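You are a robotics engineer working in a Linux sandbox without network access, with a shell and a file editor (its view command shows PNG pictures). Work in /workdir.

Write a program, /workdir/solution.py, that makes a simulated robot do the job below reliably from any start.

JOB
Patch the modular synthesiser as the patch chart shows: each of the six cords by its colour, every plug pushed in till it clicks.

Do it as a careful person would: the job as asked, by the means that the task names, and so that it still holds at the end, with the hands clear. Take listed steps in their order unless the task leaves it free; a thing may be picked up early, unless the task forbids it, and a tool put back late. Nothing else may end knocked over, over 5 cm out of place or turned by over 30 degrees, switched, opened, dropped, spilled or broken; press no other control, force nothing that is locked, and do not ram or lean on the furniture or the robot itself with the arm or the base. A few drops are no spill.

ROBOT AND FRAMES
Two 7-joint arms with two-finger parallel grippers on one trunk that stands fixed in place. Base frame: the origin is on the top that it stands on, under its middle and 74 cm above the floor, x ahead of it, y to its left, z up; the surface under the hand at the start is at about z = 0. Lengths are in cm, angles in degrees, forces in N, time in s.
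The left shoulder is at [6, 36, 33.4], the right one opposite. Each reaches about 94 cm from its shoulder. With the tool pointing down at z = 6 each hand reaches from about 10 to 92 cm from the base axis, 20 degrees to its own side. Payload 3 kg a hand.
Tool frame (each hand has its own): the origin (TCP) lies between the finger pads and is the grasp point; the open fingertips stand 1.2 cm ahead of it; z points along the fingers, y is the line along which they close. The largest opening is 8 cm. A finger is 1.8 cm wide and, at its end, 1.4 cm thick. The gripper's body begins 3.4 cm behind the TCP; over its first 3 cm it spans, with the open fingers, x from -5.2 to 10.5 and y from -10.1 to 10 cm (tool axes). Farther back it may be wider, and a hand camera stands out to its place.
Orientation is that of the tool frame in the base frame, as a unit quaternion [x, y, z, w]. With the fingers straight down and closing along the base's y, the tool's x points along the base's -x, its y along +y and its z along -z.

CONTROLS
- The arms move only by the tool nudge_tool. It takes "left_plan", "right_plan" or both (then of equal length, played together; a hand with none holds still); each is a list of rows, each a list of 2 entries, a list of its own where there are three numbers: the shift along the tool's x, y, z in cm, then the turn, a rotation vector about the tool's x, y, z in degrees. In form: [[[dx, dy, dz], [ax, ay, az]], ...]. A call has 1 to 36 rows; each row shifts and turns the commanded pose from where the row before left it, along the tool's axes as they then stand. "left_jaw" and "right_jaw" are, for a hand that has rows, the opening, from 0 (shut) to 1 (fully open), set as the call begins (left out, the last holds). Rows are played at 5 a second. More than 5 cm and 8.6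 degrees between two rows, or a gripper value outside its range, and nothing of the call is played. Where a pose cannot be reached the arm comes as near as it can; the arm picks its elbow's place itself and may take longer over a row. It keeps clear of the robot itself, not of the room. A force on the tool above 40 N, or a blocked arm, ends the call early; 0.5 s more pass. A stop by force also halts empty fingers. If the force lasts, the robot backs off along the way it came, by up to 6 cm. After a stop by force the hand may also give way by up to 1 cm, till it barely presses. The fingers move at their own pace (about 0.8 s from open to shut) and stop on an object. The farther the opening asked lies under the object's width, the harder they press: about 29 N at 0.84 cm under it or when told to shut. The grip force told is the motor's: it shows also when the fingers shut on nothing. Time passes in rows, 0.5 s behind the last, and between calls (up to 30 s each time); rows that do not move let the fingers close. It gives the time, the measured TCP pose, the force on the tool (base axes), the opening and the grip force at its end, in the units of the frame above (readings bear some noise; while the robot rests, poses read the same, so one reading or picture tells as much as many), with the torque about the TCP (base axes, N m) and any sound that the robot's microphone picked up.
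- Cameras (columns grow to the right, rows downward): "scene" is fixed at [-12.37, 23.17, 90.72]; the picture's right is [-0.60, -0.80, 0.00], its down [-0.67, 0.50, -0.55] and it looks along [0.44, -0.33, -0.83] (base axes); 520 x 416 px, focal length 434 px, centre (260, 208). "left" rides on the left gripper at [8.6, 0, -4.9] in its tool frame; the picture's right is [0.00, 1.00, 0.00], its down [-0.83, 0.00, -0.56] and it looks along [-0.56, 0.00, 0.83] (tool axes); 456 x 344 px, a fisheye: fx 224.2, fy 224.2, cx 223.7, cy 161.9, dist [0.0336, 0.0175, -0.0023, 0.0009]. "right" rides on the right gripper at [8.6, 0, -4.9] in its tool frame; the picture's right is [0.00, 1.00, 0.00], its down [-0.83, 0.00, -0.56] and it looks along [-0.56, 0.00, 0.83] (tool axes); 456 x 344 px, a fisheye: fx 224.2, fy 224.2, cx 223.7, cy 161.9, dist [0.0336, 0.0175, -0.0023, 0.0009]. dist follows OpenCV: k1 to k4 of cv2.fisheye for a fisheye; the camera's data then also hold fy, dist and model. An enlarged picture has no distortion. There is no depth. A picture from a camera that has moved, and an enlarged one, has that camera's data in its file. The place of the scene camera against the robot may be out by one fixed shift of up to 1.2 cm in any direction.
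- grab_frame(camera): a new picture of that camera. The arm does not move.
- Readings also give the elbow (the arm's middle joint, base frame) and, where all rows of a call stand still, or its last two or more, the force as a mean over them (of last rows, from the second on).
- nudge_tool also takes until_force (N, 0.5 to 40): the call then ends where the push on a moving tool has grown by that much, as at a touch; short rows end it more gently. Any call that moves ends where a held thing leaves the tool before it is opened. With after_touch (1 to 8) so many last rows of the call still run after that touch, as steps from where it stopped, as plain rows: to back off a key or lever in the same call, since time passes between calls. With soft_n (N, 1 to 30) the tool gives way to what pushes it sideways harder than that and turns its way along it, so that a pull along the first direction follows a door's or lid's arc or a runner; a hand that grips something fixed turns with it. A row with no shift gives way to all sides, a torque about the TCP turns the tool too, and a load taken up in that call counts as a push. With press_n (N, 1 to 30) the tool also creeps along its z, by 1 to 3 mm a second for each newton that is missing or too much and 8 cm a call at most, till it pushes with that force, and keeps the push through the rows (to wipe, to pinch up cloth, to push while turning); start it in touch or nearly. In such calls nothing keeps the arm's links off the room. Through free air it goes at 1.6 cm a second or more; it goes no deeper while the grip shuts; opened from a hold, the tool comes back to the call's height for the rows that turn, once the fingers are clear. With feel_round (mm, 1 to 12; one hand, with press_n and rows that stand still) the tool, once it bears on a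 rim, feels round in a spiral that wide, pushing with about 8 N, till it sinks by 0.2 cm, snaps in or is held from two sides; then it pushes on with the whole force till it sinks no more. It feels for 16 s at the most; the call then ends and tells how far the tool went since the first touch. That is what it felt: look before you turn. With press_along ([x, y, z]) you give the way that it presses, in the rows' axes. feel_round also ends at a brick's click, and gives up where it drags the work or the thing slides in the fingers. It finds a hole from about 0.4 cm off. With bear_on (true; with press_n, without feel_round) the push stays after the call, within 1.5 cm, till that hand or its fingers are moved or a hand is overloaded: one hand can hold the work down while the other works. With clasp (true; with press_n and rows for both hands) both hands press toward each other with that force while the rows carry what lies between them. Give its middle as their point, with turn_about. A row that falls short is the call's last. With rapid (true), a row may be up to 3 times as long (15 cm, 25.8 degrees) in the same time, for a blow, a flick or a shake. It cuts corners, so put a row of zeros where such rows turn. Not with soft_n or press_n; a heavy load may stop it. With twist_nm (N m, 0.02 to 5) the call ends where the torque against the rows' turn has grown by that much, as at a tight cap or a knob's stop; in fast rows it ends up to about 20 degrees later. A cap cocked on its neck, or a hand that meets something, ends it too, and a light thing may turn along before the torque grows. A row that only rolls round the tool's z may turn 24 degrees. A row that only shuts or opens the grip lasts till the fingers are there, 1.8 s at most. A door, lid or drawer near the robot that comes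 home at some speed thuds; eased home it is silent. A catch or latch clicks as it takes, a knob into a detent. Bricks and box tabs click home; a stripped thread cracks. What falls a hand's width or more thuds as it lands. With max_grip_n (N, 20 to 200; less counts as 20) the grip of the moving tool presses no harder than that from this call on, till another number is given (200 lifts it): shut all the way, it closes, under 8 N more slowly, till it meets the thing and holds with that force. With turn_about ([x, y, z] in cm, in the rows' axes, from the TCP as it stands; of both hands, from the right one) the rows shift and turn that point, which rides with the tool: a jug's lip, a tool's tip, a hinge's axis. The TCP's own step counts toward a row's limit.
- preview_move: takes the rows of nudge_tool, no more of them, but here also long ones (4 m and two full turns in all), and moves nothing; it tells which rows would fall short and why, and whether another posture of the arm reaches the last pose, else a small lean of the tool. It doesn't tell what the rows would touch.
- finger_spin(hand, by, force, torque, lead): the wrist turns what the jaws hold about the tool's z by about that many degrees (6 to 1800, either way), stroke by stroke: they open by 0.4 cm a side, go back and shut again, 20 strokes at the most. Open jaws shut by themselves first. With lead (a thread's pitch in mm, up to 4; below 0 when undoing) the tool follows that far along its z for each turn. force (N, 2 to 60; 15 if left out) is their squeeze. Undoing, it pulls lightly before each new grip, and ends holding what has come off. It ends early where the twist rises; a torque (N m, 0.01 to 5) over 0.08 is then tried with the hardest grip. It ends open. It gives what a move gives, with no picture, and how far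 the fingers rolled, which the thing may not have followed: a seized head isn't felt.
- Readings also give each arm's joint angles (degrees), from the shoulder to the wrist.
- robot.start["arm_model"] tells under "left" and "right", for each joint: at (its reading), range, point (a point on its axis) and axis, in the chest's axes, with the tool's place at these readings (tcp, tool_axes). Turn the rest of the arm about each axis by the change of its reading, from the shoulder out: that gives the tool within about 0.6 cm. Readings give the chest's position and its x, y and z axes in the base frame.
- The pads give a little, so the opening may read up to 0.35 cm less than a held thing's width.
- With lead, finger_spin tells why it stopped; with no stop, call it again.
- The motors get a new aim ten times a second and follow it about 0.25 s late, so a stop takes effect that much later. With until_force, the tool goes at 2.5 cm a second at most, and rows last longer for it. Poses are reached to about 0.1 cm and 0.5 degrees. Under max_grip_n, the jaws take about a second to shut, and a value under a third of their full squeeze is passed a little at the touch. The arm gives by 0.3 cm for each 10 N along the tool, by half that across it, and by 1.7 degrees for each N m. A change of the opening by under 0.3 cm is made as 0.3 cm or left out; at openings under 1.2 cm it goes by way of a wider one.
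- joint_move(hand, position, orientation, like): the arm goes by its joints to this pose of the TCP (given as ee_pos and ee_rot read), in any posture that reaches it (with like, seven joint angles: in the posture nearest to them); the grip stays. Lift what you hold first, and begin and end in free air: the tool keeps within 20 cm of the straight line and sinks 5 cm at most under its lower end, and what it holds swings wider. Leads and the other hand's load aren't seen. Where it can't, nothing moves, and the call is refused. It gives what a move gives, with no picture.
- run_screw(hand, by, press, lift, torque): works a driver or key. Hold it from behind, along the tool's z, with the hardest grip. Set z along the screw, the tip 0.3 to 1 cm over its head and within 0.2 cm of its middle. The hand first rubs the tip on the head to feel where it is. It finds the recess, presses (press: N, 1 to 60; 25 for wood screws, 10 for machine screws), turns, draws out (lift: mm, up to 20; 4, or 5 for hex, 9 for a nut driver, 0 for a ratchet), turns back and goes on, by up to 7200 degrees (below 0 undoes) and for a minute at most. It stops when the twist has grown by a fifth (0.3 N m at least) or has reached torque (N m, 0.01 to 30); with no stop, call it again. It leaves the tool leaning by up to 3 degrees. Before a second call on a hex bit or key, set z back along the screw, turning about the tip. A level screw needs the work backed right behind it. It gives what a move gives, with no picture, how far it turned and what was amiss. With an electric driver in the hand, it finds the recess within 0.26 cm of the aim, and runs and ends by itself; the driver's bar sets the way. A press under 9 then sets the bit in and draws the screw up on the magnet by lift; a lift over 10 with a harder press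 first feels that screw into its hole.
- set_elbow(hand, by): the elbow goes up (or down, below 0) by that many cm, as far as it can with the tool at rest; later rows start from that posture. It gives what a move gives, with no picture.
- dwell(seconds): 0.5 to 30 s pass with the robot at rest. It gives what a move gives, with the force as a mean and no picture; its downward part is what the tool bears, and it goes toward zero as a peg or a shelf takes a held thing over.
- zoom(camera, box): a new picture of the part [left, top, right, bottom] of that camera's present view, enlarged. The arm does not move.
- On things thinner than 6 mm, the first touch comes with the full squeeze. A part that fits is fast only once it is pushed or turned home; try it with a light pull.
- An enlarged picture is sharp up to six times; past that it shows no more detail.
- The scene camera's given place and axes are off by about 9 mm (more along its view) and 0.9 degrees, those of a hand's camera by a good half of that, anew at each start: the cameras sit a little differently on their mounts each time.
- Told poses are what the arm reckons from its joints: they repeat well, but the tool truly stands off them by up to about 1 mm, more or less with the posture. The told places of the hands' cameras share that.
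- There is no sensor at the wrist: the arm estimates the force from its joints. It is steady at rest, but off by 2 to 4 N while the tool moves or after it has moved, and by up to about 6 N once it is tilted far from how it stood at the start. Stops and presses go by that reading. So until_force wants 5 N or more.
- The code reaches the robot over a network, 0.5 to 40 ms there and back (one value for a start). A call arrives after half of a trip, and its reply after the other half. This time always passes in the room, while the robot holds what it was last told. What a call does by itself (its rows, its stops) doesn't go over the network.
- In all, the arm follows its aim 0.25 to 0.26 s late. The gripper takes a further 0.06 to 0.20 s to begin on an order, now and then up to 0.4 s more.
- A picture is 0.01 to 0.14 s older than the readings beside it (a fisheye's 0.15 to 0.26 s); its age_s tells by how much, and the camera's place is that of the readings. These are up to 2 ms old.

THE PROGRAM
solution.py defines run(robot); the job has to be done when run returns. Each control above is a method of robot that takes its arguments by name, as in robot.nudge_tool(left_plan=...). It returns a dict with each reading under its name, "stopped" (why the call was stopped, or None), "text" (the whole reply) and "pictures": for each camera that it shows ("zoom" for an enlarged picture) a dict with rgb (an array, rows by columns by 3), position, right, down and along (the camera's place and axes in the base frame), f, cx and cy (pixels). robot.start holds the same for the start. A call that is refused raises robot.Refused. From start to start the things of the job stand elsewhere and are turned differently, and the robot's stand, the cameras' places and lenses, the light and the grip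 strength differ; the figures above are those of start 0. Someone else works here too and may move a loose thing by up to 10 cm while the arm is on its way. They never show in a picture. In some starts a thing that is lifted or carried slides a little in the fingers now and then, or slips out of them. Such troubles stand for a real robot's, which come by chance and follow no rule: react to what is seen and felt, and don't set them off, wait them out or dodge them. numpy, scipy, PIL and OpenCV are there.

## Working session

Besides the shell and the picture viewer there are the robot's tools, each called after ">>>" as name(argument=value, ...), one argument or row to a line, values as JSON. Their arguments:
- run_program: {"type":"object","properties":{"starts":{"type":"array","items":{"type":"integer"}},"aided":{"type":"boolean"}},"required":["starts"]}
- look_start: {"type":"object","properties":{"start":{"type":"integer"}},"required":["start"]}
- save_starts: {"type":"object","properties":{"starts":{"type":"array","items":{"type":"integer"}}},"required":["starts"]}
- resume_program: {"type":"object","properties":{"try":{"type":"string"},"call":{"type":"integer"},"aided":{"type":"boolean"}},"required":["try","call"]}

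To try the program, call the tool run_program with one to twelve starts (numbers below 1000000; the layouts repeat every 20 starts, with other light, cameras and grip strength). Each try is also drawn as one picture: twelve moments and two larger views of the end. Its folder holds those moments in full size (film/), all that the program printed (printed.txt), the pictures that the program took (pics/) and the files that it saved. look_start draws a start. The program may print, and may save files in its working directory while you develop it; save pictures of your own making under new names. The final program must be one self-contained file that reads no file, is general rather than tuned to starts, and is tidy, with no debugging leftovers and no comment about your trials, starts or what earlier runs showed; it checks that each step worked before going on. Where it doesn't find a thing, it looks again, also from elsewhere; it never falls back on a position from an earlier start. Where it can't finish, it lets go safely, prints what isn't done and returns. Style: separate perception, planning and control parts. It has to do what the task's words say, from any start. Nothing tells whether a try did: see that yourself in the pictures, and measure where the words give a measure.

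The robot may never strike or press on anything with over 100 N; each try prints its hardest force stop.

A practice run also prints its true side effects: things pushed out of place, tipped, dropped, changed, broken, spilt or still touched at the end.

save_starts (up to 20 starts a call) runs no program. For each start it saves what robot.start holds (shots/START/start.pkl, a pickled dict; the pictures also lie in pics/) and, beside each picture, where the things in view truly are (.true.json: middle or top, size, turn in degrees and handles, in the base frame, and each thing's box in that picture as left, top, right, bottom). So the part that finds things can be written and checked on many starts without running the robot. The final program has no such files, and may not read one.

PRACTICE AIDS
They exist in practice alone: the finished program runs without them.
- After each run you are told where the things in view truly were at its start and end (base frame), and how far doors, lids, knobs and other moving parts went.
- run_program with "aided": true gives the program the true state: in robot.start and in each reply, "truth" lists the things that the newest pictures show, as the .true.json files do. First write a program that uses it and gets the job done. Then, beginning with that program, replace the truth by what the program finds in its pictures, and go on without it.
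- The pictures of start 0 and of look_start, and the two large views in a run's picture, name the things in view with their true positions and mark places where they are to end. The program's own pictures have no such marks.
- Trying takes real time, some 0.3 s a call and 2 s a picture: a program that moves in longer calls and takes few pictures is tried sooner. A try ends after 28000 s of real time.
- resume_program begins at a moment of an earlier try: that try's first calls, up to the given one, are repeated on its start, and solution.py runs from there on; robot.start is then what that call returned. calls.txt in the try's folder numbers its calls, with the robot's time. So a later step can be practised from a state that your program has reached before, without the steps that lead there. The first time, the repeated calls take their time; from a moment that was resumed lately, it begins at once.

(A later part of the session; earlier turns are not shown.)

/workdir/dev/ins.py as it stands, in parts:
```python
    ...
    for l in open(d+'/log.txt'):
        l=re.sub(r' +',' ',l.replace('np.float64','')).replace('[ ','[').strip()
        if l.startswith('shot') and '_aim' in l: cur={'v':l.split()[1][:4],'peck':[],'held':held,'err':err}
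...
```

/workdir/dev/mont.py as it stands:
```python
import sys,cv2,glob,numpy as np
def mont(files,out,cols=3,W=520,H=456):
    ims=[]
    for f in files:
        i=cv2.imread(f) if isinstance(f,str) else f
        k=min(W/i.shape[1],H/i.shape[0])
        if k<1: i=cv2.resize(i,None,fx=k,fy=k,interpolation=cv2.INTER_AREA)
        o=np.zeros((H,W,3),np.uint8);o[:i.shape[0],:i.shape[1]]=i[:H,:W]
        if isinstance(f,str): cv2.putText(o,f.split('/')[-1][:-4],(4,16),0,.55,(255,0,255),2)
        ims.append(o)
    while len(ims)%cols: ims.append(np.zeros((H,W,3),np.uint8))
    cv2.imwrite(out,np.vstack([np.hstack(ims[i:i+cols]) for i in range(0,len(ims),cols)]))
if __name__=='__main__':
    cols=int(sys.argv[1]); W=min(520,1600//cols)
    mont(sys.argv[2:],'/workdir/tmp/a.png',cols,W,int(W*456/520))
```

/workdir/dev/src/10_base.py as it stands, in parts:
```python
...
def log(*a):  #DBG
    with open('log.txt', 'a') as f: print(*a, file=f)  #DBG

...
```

```bash
cd /workdir; python3 - <<'E'
import re,glob,numpy as np
for d in sorted(glob.glob('/workdir/runs/023_*')):
    out=[];picks={};tries=[]
    for l in open(d+'/log.txt'):
        s=l.split()
        if not s: continue
        if s[0]=='plan': picks[s[1]]=float(s[3]); cur=s[1]
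        if s[0]=='try': tries.append((cur,float(s[s.index('landing')+1]),float(s[s.index('insertion')+1]),float(s[s.index('handover')+1])))
        if s[0]=='PLAN':
            t=min((t for t in tries if t[0]==s[3]),key=lambda t:abs(sum(t[1:])+picks[s[3]]-float(s[2])))
            out.append(f"{s[1][0]}{s[3][0].upper()}{picks[s[3]]:.0f}/{t[1]:.0f}/{t[2]:.0f}/{t[3]:.0f}"); tries=[]
        if s[0]=='restage': i=s.index('costs'); rs=f"({s[1][0].upper()}{'b' if s[3]=='None' else 'c'}{float(s[i+2]):.0f}/{float(s[i+3]):.0f})"
        if s[0]=='RESTAGE': out.append(rs)
        if s[0]=='MISHAP': out.append('!'+''.join(w[0] for w in s[2:7]))
        if s[0]=='REFUSED' and out and out[-1]!='R': out.append('R')
        if s[0]=='UNPLUG': out.append('UNP')
    print(d[-2:],' '.join(out).replace('!idnlw','!~'))
E
cd dev; python3 t16.py 023 | cut -c1-200 | head -30; cat t16.py
```

```text
42 gL3/2/0/1 gR2/0/0/1 (Lb1/1) oL1/0/0/2 oR1/0/0/1 (Rc5/5) (Rc0/7) rL2/0/0/2 R rL1/0/0/1 (Rb4/1) !~ (Lc1/1) yL2/1/0/1 yL1/0/0/2 (Lc1/2) bL2/0/0/1 !~ bL5/0/0/1 !~ (Lb1/2) bL1/0/0/2 bL2/0/0/2 pR5/0/0/2 pL4/0/0/3 !~ pL7/0/0/2 !~ (Lb2/2) pL0/0/0/2 !~ pL4/0/0/2 !~ UNP pL1/0/0/1 (Rb1/0) pL1/0/0/2 !~ pL4/0/0/2 !~ pL8/0/0/2 !~ (Lb1/0) UNP pL1/0/0/2 (Lb3/1) pL5/0/0/3
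43 (Rc1/0) gR1/3/0/2 !siitw (Rb1/1) !~ gR4/3/0/2 gR1/0/0/2 (Rb1/1) oR1/2/0/2 oR2/0/0/2 (Lc1/4) (Lb5/5) R rR1/0/0/1 rR4/0/0/2 yR2/0/0/2 !trhfs !rtraw !rtraw !rtraw !rtraw yR1/0/0/2 yR2/0/0/2 bR1/0/0/1 !tpsbi (Rc0/1) !tfcos (Rc4/0) bR1/0/0/2 !~ (Rb2/0) !~ (Rc0/1) (Rb1/1) pR2/0/0/3 !~ pR2/0/0/2 !~ pR5/0/0/2 !~ (Rb0/0) !~ (Rc0/0) !siitw (Rb0/1) pR4/0/0/3 bR3/0/0/2 !~ bR7/0/0/2 !~ (Rb2/1) bR1/0/0/1 !~ bR4/0/0/1 !~ bR8/0/0/1 !~ (Rb0/1) (Rc1/0) bR1/0/0/1 !~ bR4/0/0/1 !~ (Rc2/1) bR0/0/0/1 !~ pR1/0/0/2 !~ pR5/0/0/2 !~ pR9/0/0/2 !~ (Rb1/0) pR1/0/0/2 !~ UNP R !tlhfs UNP R !tlhfs UNP R !tlhfs UNP R !tlhfs UNP R !tlhfs UNP R !tlhfs UNP R !tlhfs
44 (Rc1/0) (Rc0/1) !siitw (Rc0/2) !siitw (Rc0/1) !siitw (Rc0/0) !siitw (Rc0/1) gR0/3/0/1 (Rb2/2) oR1/2/0/2 R oR5/0/0/3 R rR2/2/0/1 (Rb1/1) rR1/0/0/1 yR2/0/0/2 yR1/0/0/2 bR2/0/0/1 !tpdnf bR1/0/0/1 !~ bR4/0/0/1 !~ bR8/0/0/1 !~ (Rb1/0) bR1/0/0/1 !~ bR5/0/0/1 !~ (Rb1/1) !~ (Rb1/1) !~ (Rb2/1) !~ (Rb1/1) !~ (Rc1/2) (Rc1/1) pR0/0/0/3 !~ gR2/0/0/2 !~ UNP gR1/2/0/2 gR2/0/0/2 (Rb2/1) !~ bR1/0/0/1 !tfcos bR2/0/0/1 UNP bR1/0/0/1 !~ bR1/0/0/2 bR2/0/0/1 !nhcti !nhcti !nhcti !nhcti !nhcti !nhcti !nhcti !nhcti !nhcti !nhcti !nhcti !nhcti
45 (Rc1/0) gR0/6/0/1 gR1/0/0/2 (Rb1/1) oR1/3/0/2 R oR4/0/0/3 R rR1/0/0/1 rR2/0/0/2 yR2/0/0/1 yR1/0/0/2 (Lb1/8) bR2/0/0/1 !~ bR6/0/0/1 !~ (Rb1/1) !~ (Rc0/2) bR0/0/0/1 !~ bR0/0/0/1 !~ pR2/0/0/3 pR1/0/0/2 !~ pR5/0/0/2 !~ pR9/0/0/2 !~ (Rb1/1) (Rb1/1) UNP R !tlhfs bR1/0/0/2 !~ bR5/0/0/1 !~ bR9/0/0/1 !~ (Rb1/0) !~ (Rc1/5) bR3/0/0/3 R !tlhhl bR2/0/0/1 pR2/0/0/2 !~ pR5/0/0/2 !~ (Rb1/0) !~ (Rb5/0) !~ (Rb5/0) !~ UNP R !tlhfs UNP R !tlhfs UNP R !tlhfs UNP R pR4/0/0/3 R pR2/0/0/2 !~ pR6/0/0/2 !~
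46 (Lc2/5) (Lc1/6) (Lb1/3) gR3/4/0/3 gL2/0/3/1 oL3/2/4/2 R !trhfs oL2/0/6/3 R rR2/1/0/1 rR1/0/1/2 (Rb2/2) yR1/0/1/1 yR4/0/0/2 bR1/0/0/1 bR1/0/0/2 !~ bR4/0/0/2 !~ bR8/0/0/2 !~ (Rb1/1) bR0/0/0/2 pR2/1/0/2 pR2/0/0/1 !~ pR6/0/0/1 !~ (Rb1/1) pR2/0/0/2 !~ pR5/0/0/2 !~ UNP pR2/1/0/2 !tpdnc pR4/1/0/2 !tlhhl pR3/0/0/2 !~ pR7/0/0/2 !~ (Rb2/1) pR2/0/0/2 !~ pR5/0/0/2 !~ UNP !tlhhl UNP !tlhhl UNP !tlhhl UNP !tlhhl UNP !tlhhl
50 (Rc1/2) (Rc0/1) !siitw (Rc0/4) !siitw (Rc0/2) !siitw (Rc1/2) !siitw (Rc0/1) !siitw (Rc0/3) !siitw (Rb0/1) oR7/2/0/1 !tfcos (Rb2/1) oR0/2/0/2 R oR4/0/0/3 R !trhfs oR3/0/0/4 R !trhfs oR3/0/0/3 R !trhfs (Rc7/2) rR1/1/0/1 rR2/0/0/1 (Lb1/1) yR1/0/0/1 yR2/0/0/2 (Rb1/1) bR1/0/0/2 !~ bR5/0/0/2 !~ bR9/0/0/2 !~ (Rb0/1) !~ (Rc1/2) bR0/0/0/1 !~ pR3/2/1/2 !~ pR7/2/1/2 !~ (Rb1/1) !~ (Rc1/2) (Rc1/2) pR1/2/1/3 !~ pR5/2/1/3 !~ gR1/2/0/2 gR1/0/0/1 oR5/0/0/3 R bR5/0/0/1 !~ (Rb1/1) bR5/0/0/2 R bR2/0/0/2 (Rb2/0) pR2/0/0/2 !~ pR5/0/0/2 !~ (Rb1/0) !~ (Rc1/2) (Rc1/1) !~ pR3/0/0/3 !~ pR4/0/0/3 !~ pR9/0/0/4 !~ (Rb1/0) !~ (Rc1/0) pR1/0/0/2 !~
51 (Rc1/3) gR2/0/0/1 gR1/0/0/2 (Rc1/4) (Rb2/1) !siitw oR9/1/0/2 !siitw (Rc1/5) oR1/1/0/2 oR1/0/0/2 (Rc2/5) rR7/1/0/2 R !trhfs rR5/1/0/2 R !trhfs rR5/1/0/2 R !trhfs rR5/1/0/2 R !trhfs rR5/1/0/2 R !trhfs rR5/1/0/2 R !trhfs yR3/0/0/2 !siitw (Rc1/8) yR2/0/0/3 yR2/0/0/1 (Lb1/6) !~ bL1/0/0/2 !tpsbi bR1/0/0/2 bR2/0/0/1 pR2/0/0/2 !~ (Rc1/5) !trhfs pR1/2/0/1 !~ pR5/2/0/1 !~ pR9/2/0/2 pR3/0/0/2 !~ pR6/0/0/2 !~ rR3/0/0/2 rR1/0/0/2 pR3/0/0/2 !~ (Rb1/1) pR1/0/0/2 !~ pR6/0/0/2 !~ pR9/0/0/2 !~ UNP pR1/0/0/2 !~ pR5/0/0/2 !~ pR9/0/0/2 !~ (Rb1/1) pR1/0/0/2 !~ pR5/0/0/2 !~
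54 (Lc4/3) R gL2/1/0/2 UNP gL2/1/0/1 UNP gR3/1/0/2 UNP (Lb1/1) oL1/0/0/2 !tpsbi oL2/0/0/2 !tpsbi oR1/0/0/1 oR2/0/0/2 (Lc1/2) (Lb1/1) rL1/3/0/2 R (Lb1/2) rL5/0/0/2 (Rb3/3) yL1/3/0/2 (Lb2/2) yL2/0/0/2 bL1/0/0/2 bL2/0/0/2 !traws pR0/0/0/3 !traws pR0/0/0/3 !traws pR0/0/0/2 !traws pR0/0/0/3 !traws pR0/0/0/2 !~ pR4/0/0/3 pL1/0/0/2 !~ gL3/1/0/2 UNP gL1/1/0/2 !tpdnc gR4/1/0/1 UNP (Lc1/2) !~ gL1/2/0/2 !~ gL1/2/0/2 !~ gL1/2/0/2 !tfcos gL1/2/0/2 UNP gL0/2/0/2 !tpdnc UNP pL1/0/0/2 !~ pL4/0/0/2 !~ pL8/0/0/2 !~ (Lb0/2) pR6/0/0/2 pL1/0/0/2 !~ pL4/0/0/2 !~ pL8/0/0/2 !~ (Lb1/0) pL1/0/0/2 !~ UNP
42 right [ 69  42   0  82   0  56 -21] step 101.0 other 4.9 wrist-h1 | self 22.5 f2-u2 | world 3.5 elb
43 left [  27   10   -6   89    1   93 -182] step 216.0 other 32.4 h1-h2 | self 21.7 f2-u2 | world 13.7 elb
43 left [ 55  13 -48  94   2  90 -74] step 108.0 other 36.4 h1-h2 | self 21.0 f2-u2 | world 13.7 elb
43 left [ 55  40  28  62 -18  82 -20] step 37.0 other 0.8 hand20-hand3 | self 23.9 f2-u2 | world 3.9 hand6
44 left [68 44  2 79 -2 57  0] step 92.0 other 5.0 wrist-h2 | self 22.7 f2-u2 | world 3.8 elb
44 right [-144   38   86  167  -78   39  -80] step 87.0 other 33.5 h1-h1 | self -5.4 f3-h2 | world 4.5 f3
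45 right [-138   32   82  163  -72   34  -14] step 115.0 other 34.3 h1-h1 | self -3.5 f3-h2 | world 6.2 f3
45 right [ 52 -11  12 117  -3  69  -4] step 132.0 other 11.7 hand20-hand6 | self 17.2 f2-u2 | world 5.0 f3
45 right [ -9   4  56  98  -4  98 -70] step 66.0 other 19.3 wrist-hand6 | self 20.4 f2-u2 | world 13.7 elb
45 right [   0   10   56   63   -9  148 -176] step 67.0 other 21.4 hand20-hand13 | self 23.8 f2-u2 | world 13.7 elb
46 right [  88  -42  -68  167  -56   48 -169] step 195.0 other 33.2 hand13-h1 | self -4.1 f3-h1 | world 4.5 f3
46 right [-67  32  87 142 -10  85  79] step 80.0 other 36.3 hand23-h1 | self 6.3 hand6-h2 | world 13.7 elb
46 right [-97  52 109 169 -64  56 100] step 52.0 other 36.5 hand23-h1 | self -5.5 f3-h2 | world 3.5 f3
50 right [-141   48   84  164  -82   49   -7] step 7.0 other 33.9 h1-h1 | self -4.1 f3-h2 | world 5.7 f3
50 right [-144   72   82  164  -92   70   -6] step 5.0 other 33.5 h1-h1 | self -3.9 f3-h2 | world 5.8 f3
50 right [  28   -3   36  103    0   82 -118] step 88.0 other 6.6 hand20-hand6 | self 19.7 f2-u2 | world 5.8 f3
51 right [-152   40   90  169  -83   48   12] step 20.0 other 32.6 h1-h1 | self -6.4 f3-h2 | world 3.5 f3
54 left [ -52  -37   -3  139   -2   78 -179] step 94.0 other 35.9 h1-h2 | self 12.3 f2-u2 | world 11.1 elb
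from dl import *
import re
sol.log=lambda *a:0
st=pickle.load(open(sorted(glob.glob('/workdir/shots/0/start.pkl'))[0],'rb'))
M=Motion(st); names=['u1','u2','u3','elb','crook','f1','f2','f3','wrist','h1','h2']
def nm(i): return 'hand%d'%i if i<HAND_SPHERES else names[i-HAND_SPHERES]
def gaps(h,q,o):
    A=M.arms[h].spheres(q[None],3); Bq=M.arms[OTHER[h]].spheres(o[None],8); r=[]
    g=sphere_gaps(A,Bq)[0]; i,j=np.unravel_index(g.argmin(),g.shape); r.append(f'other {g.min():.1f} {nm(i)}-{nm(j)}')
    I=np.r_[GRIPPER,HAND_SPHERES+np.arange(6,9)]; J=HAND_SPHERES+np.array([0,1,9,10])
    g=sphere_gaps((A[0][:,I],A[1][I]),(A[0][:,J],A[1][J]))[0]; i,j=np.unravel_index(g.argmin(),g.shape); r.append(f'self {g.min():.1f} {nm(I[i])}-{nm(J[j])}')
    g=M.world.distance(A[0][0,BELOW_ELBOW],('table','fence'))-A[1][BELOW_ELBOW]; r.append(f'world {g.min():.1f} {nm(BELOW_ELBOW[g.argmin()])}')
    return ' | '.join(r)
seen=[]
for d in sorted(glob.glob('/workdir/runs/%s_*'%sys.argv[1])):
    for l in open(d+'/log.txt'):
        if 'REFUSED' in l:
            h=l.split()[1]; q,f,o=[np.array(eval(x)) for x in re.findall(r'\[[^\[\]]*,[^\[\]]*\]',l)]
            if any(h==hh and abs(q-s).max()<14 for hh,s in seen): continue
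            seen.append((h,q)); print(d[-2:],h,q.round().astype(int),'step',abs(q-f).max().round(),gaps(h,q,o))
```

```bash
cd /workdir; grep -n "heard: [^s]\|heard: snap, " runs/023_*/log.txt | sed -E 's/np.float64//g; s/ +/ /g; s/runs.023_start//; s/.log.txt//; s/q \[[^]]*\]//; s/stopped.*heard/ST heard/; s/stops so far.*//' | cut -c1-170; cat dev/t17.py; cat dev/dl.py
```

```text
42:1174: t=1365.5 nudge_tool left p [28.44 -3.94 11.24] F [-0.1 0.9 -1.3] w 1.1  ['heard: pop']
42:1389: t=1613.8 nudge_tool left p [28.45 -3.95 11.17] F [ 0.2 -0.9 -2.1] w 1.12  ['heard: pop']
43:694: t=765.8 nudge_tool right p [37.59 -3.68 23.19] F [-2.5 0.5 -4.6] w 2.5  ['heard: thud', '
44:1134: t=1276.0 nudge_tool left p [ 32.35 -25.62 11.16] F [-0.9 -1.6 -1.8] w 1.1  ['head pan, tilt: [-14.9, 67.4]', 'heard: pop']
44:1421: t=1617.6 nudge_tool right p [28.43 -6.79 11.2 ] F [ 0.4 0.3 -3.1] w 1.1  ['head pan, tilt: [-14.9, 67.4]', 'heard: pop']
44:1429: t=1652.0 joint_move right p [ 37.43 -60.85 31.76] F [ 0.1 0.8 -2.4] w 2.52  ['head pan, tilt: [-14.9, 67.4]', 'heard: thud']
45:1485: t=1600.8 nudge_tool left p [ 28.48 -34.04 11.27] F [ 1.8 2.1 -0.5] w 1.12  ['heard: pop', '
46:1193: t=1348.5 nudge_tool left p [ 28.59 -23.95 11.2 ] F [ 0.9 0.1 -2.7] w 1.09  ['heard: pop', '
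51:1443: t=1608.6 nudge_tool left p [ 28.45 -29.02 11.16] F [ 1.3 -0.2 -1.1] w 1.09  ['heard: pop']
54:173: t=197.6 nudge_tool left p [32.32 4.56 11.16] F [-1.4 1. -2. ] w 1.1  ['heard: pop']
54:278: t=328.5 nudge_tool left p [32.3 4.57 11.17] F [-0.8 1. -1.7] w 1.1  ['heard: pop']
54:380: t=470.8 nudge_tool left p [32.33 4.6 11.21] F [-0.4 0.8 -1.8] w 1.1  ['heard: pop']
54:1506: t=1790.6 nudge_tool left p [32.36 4.54 11. ] F [-1.8 0.3 -2.8] w 1.13  ['heard: pop', '
54:1699: t=2096.8 nudge_tool left p [32.29 4.6 11.16] F [-2.1 1.1 -3.3] w 1.1  ['heard: pop', '
54:1763: t=2172.1 joint_move left p [ 21.16 -20.01 8.34] F [-0.7 0.2 0.1] w 2.51  ['heard: thud', '
54:1889: t=2321.1 nudge_tool left p [32.35 4.49 11.12] F [-2. 0.3 -1.3] w 1.1  ['heard: pop', '
54:2001: t=2513.4 joint_move right p [ 33.31 -35.99 62.63] F [0.1 2.8 2.5] w 2.51  ['heard: thud, thud', '
54:2009: t=2525.8 nudge_tool left p [28.38 -3.92 11.23] F [-1.2 1. -1.5] w 1.1  ['heard: pop', '
54:2298: t=2849.5 nudge_tool left p [28.45 -3.96 11.23] F [-2.3 0.2 -2. ] w 1.13  ['heard: pop', '
from dl import *
sol.log=lambda *a:0
for d in sorted(glob.glob('/workdir/runs/%s_*'%sys.argv[1])):
    vs=lvs(d[14:]+'/v*check*.pkl')[-4:]
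    if not vs: continue
    for v in vs: v.cast=v.rec['cast']
    o=[]
    for jack,c in vs[0].rec['note']['seated'].items():
        near=[v for v in vs if abs(carry(inverse(v.rec['note']['panel']),v.rec['target'])[1]-JACKS[jack][1])<11.5]
        cover=[];holes=[]
        for v in near:
            panel=v.rec['note']['panel']
            x,y,z=grid((-.3,.3),(-.3,.3),np.linspace(0.4,3,7))
            cover.append(np.nanmean(v.sample(tint(v,c),carry(panel@at(JACKS[jack]),np.stack([x,y,z],1)))))
            holes.append(int(np.isfinite(find_holes(v,panel,JACKS[jack][None],0.25)[0,0])))
        p,share=fit_plug(near,c,panel@at(JACKS[jack])@DOWNWARD,(0.08,0.08,0.3,1,1))
        o.append(f"{c[:2]} {np.round(cover,1).tolist()} {sum(holes)} z{p[2,3]-5:.2f} s{share:.1f}")
    print(d[-2:],' | '.join(o).replace('0.','.').replace(', ',' '))
    print('   open:',[sum(int(np.isfinite(find_holes(v,v.rec['note']['panel'],JACKS[j][None],0.25)[0,0])) for v in vs) for j in JACKS if j not in vs[0].rec['note']['seated']])
import sys;sys.path.insert(0,'/workdir/dev')
from sol import *
import sol,glob
from mont import mont
sol.log=print
def rec(f): return pickle.load(open(f,'rb'))
def lv(f):
    r=rec(f); v=View(r['picture'],r['pose']); v.rec=r; v.name=f.split('/')[-2][4:]+'/'+f.split('/')[-1][:-4]; return v
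def lvs(pat): return [lv(f) for f in sorted(glob.glob('/workdir/runs/'+pat))]
def u8(a): return np.ascontiguousarray(np.nan_to_num(a).clip(0,255).astype(np.uint8)[...,::-1]) if a.ndim==3 else cv2.cvtColor(np.nan_to_num(a*255).clip(0,255).astype(np.uint8),cv2.COLOR_GRAY2BGR)
def out(ims,cols,W=None):
    W=W or min(max(i.shape[1] for i in ims),1600//cols); H=max(int(i.shape[0]*min(1,W/i.shape[1])) for i in ims); mont(ims,'/workdir/tmp/a.png',cols,W,H)
def things(v):
    t=v.rec['truth']; return (t['things'] if isinstance(t,dict) else t) or []
def draw_fit(crop=None):
    (placed,pose),traces,good=fit_plug.last; k=0; ims=[]
    for v,(P,F,N,W) in zip(placed,traces):
        o=u8(v.rgb.astype(float)); px=v.project(carry(pose,P)); tip=v.project(carry(pose,[[0,0,1.2],[0,0,0]]))
        z=1
        if crop: 
            c=v.project(carry(pose,[0,0,-1.])); h=crop*v.focal[0]/length(origin(pose)-v.eye); z=200/h
            o=cv2.warpAffine(o,np.array([[z,0,200-z*c[0]],[0,z,200-z*c[1]]]),(400,400),flags=cv2.INTER_CUBIC); px,F,tip=[(a-c)*z+200 for a in (px,F,tip)]
        for a,b in zip(px,F):
            cv2.circle(o,tuple((a*8).astype(int)),10,(255,255,255),-1,cv2.LINE_AA,3); cv2.circle(o,tuple((b*8).astype(int)),8,(0,255,0) if good[k] else (255,0,255),-1,cv2.LINE_AA,3); k+=1
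        cv2.circle(o,tuple((tip[0]*8).astype(int)),16,(0,0,255),-1,cv2.LINE_AA,3)
        ims.append(o)
    return ims
```

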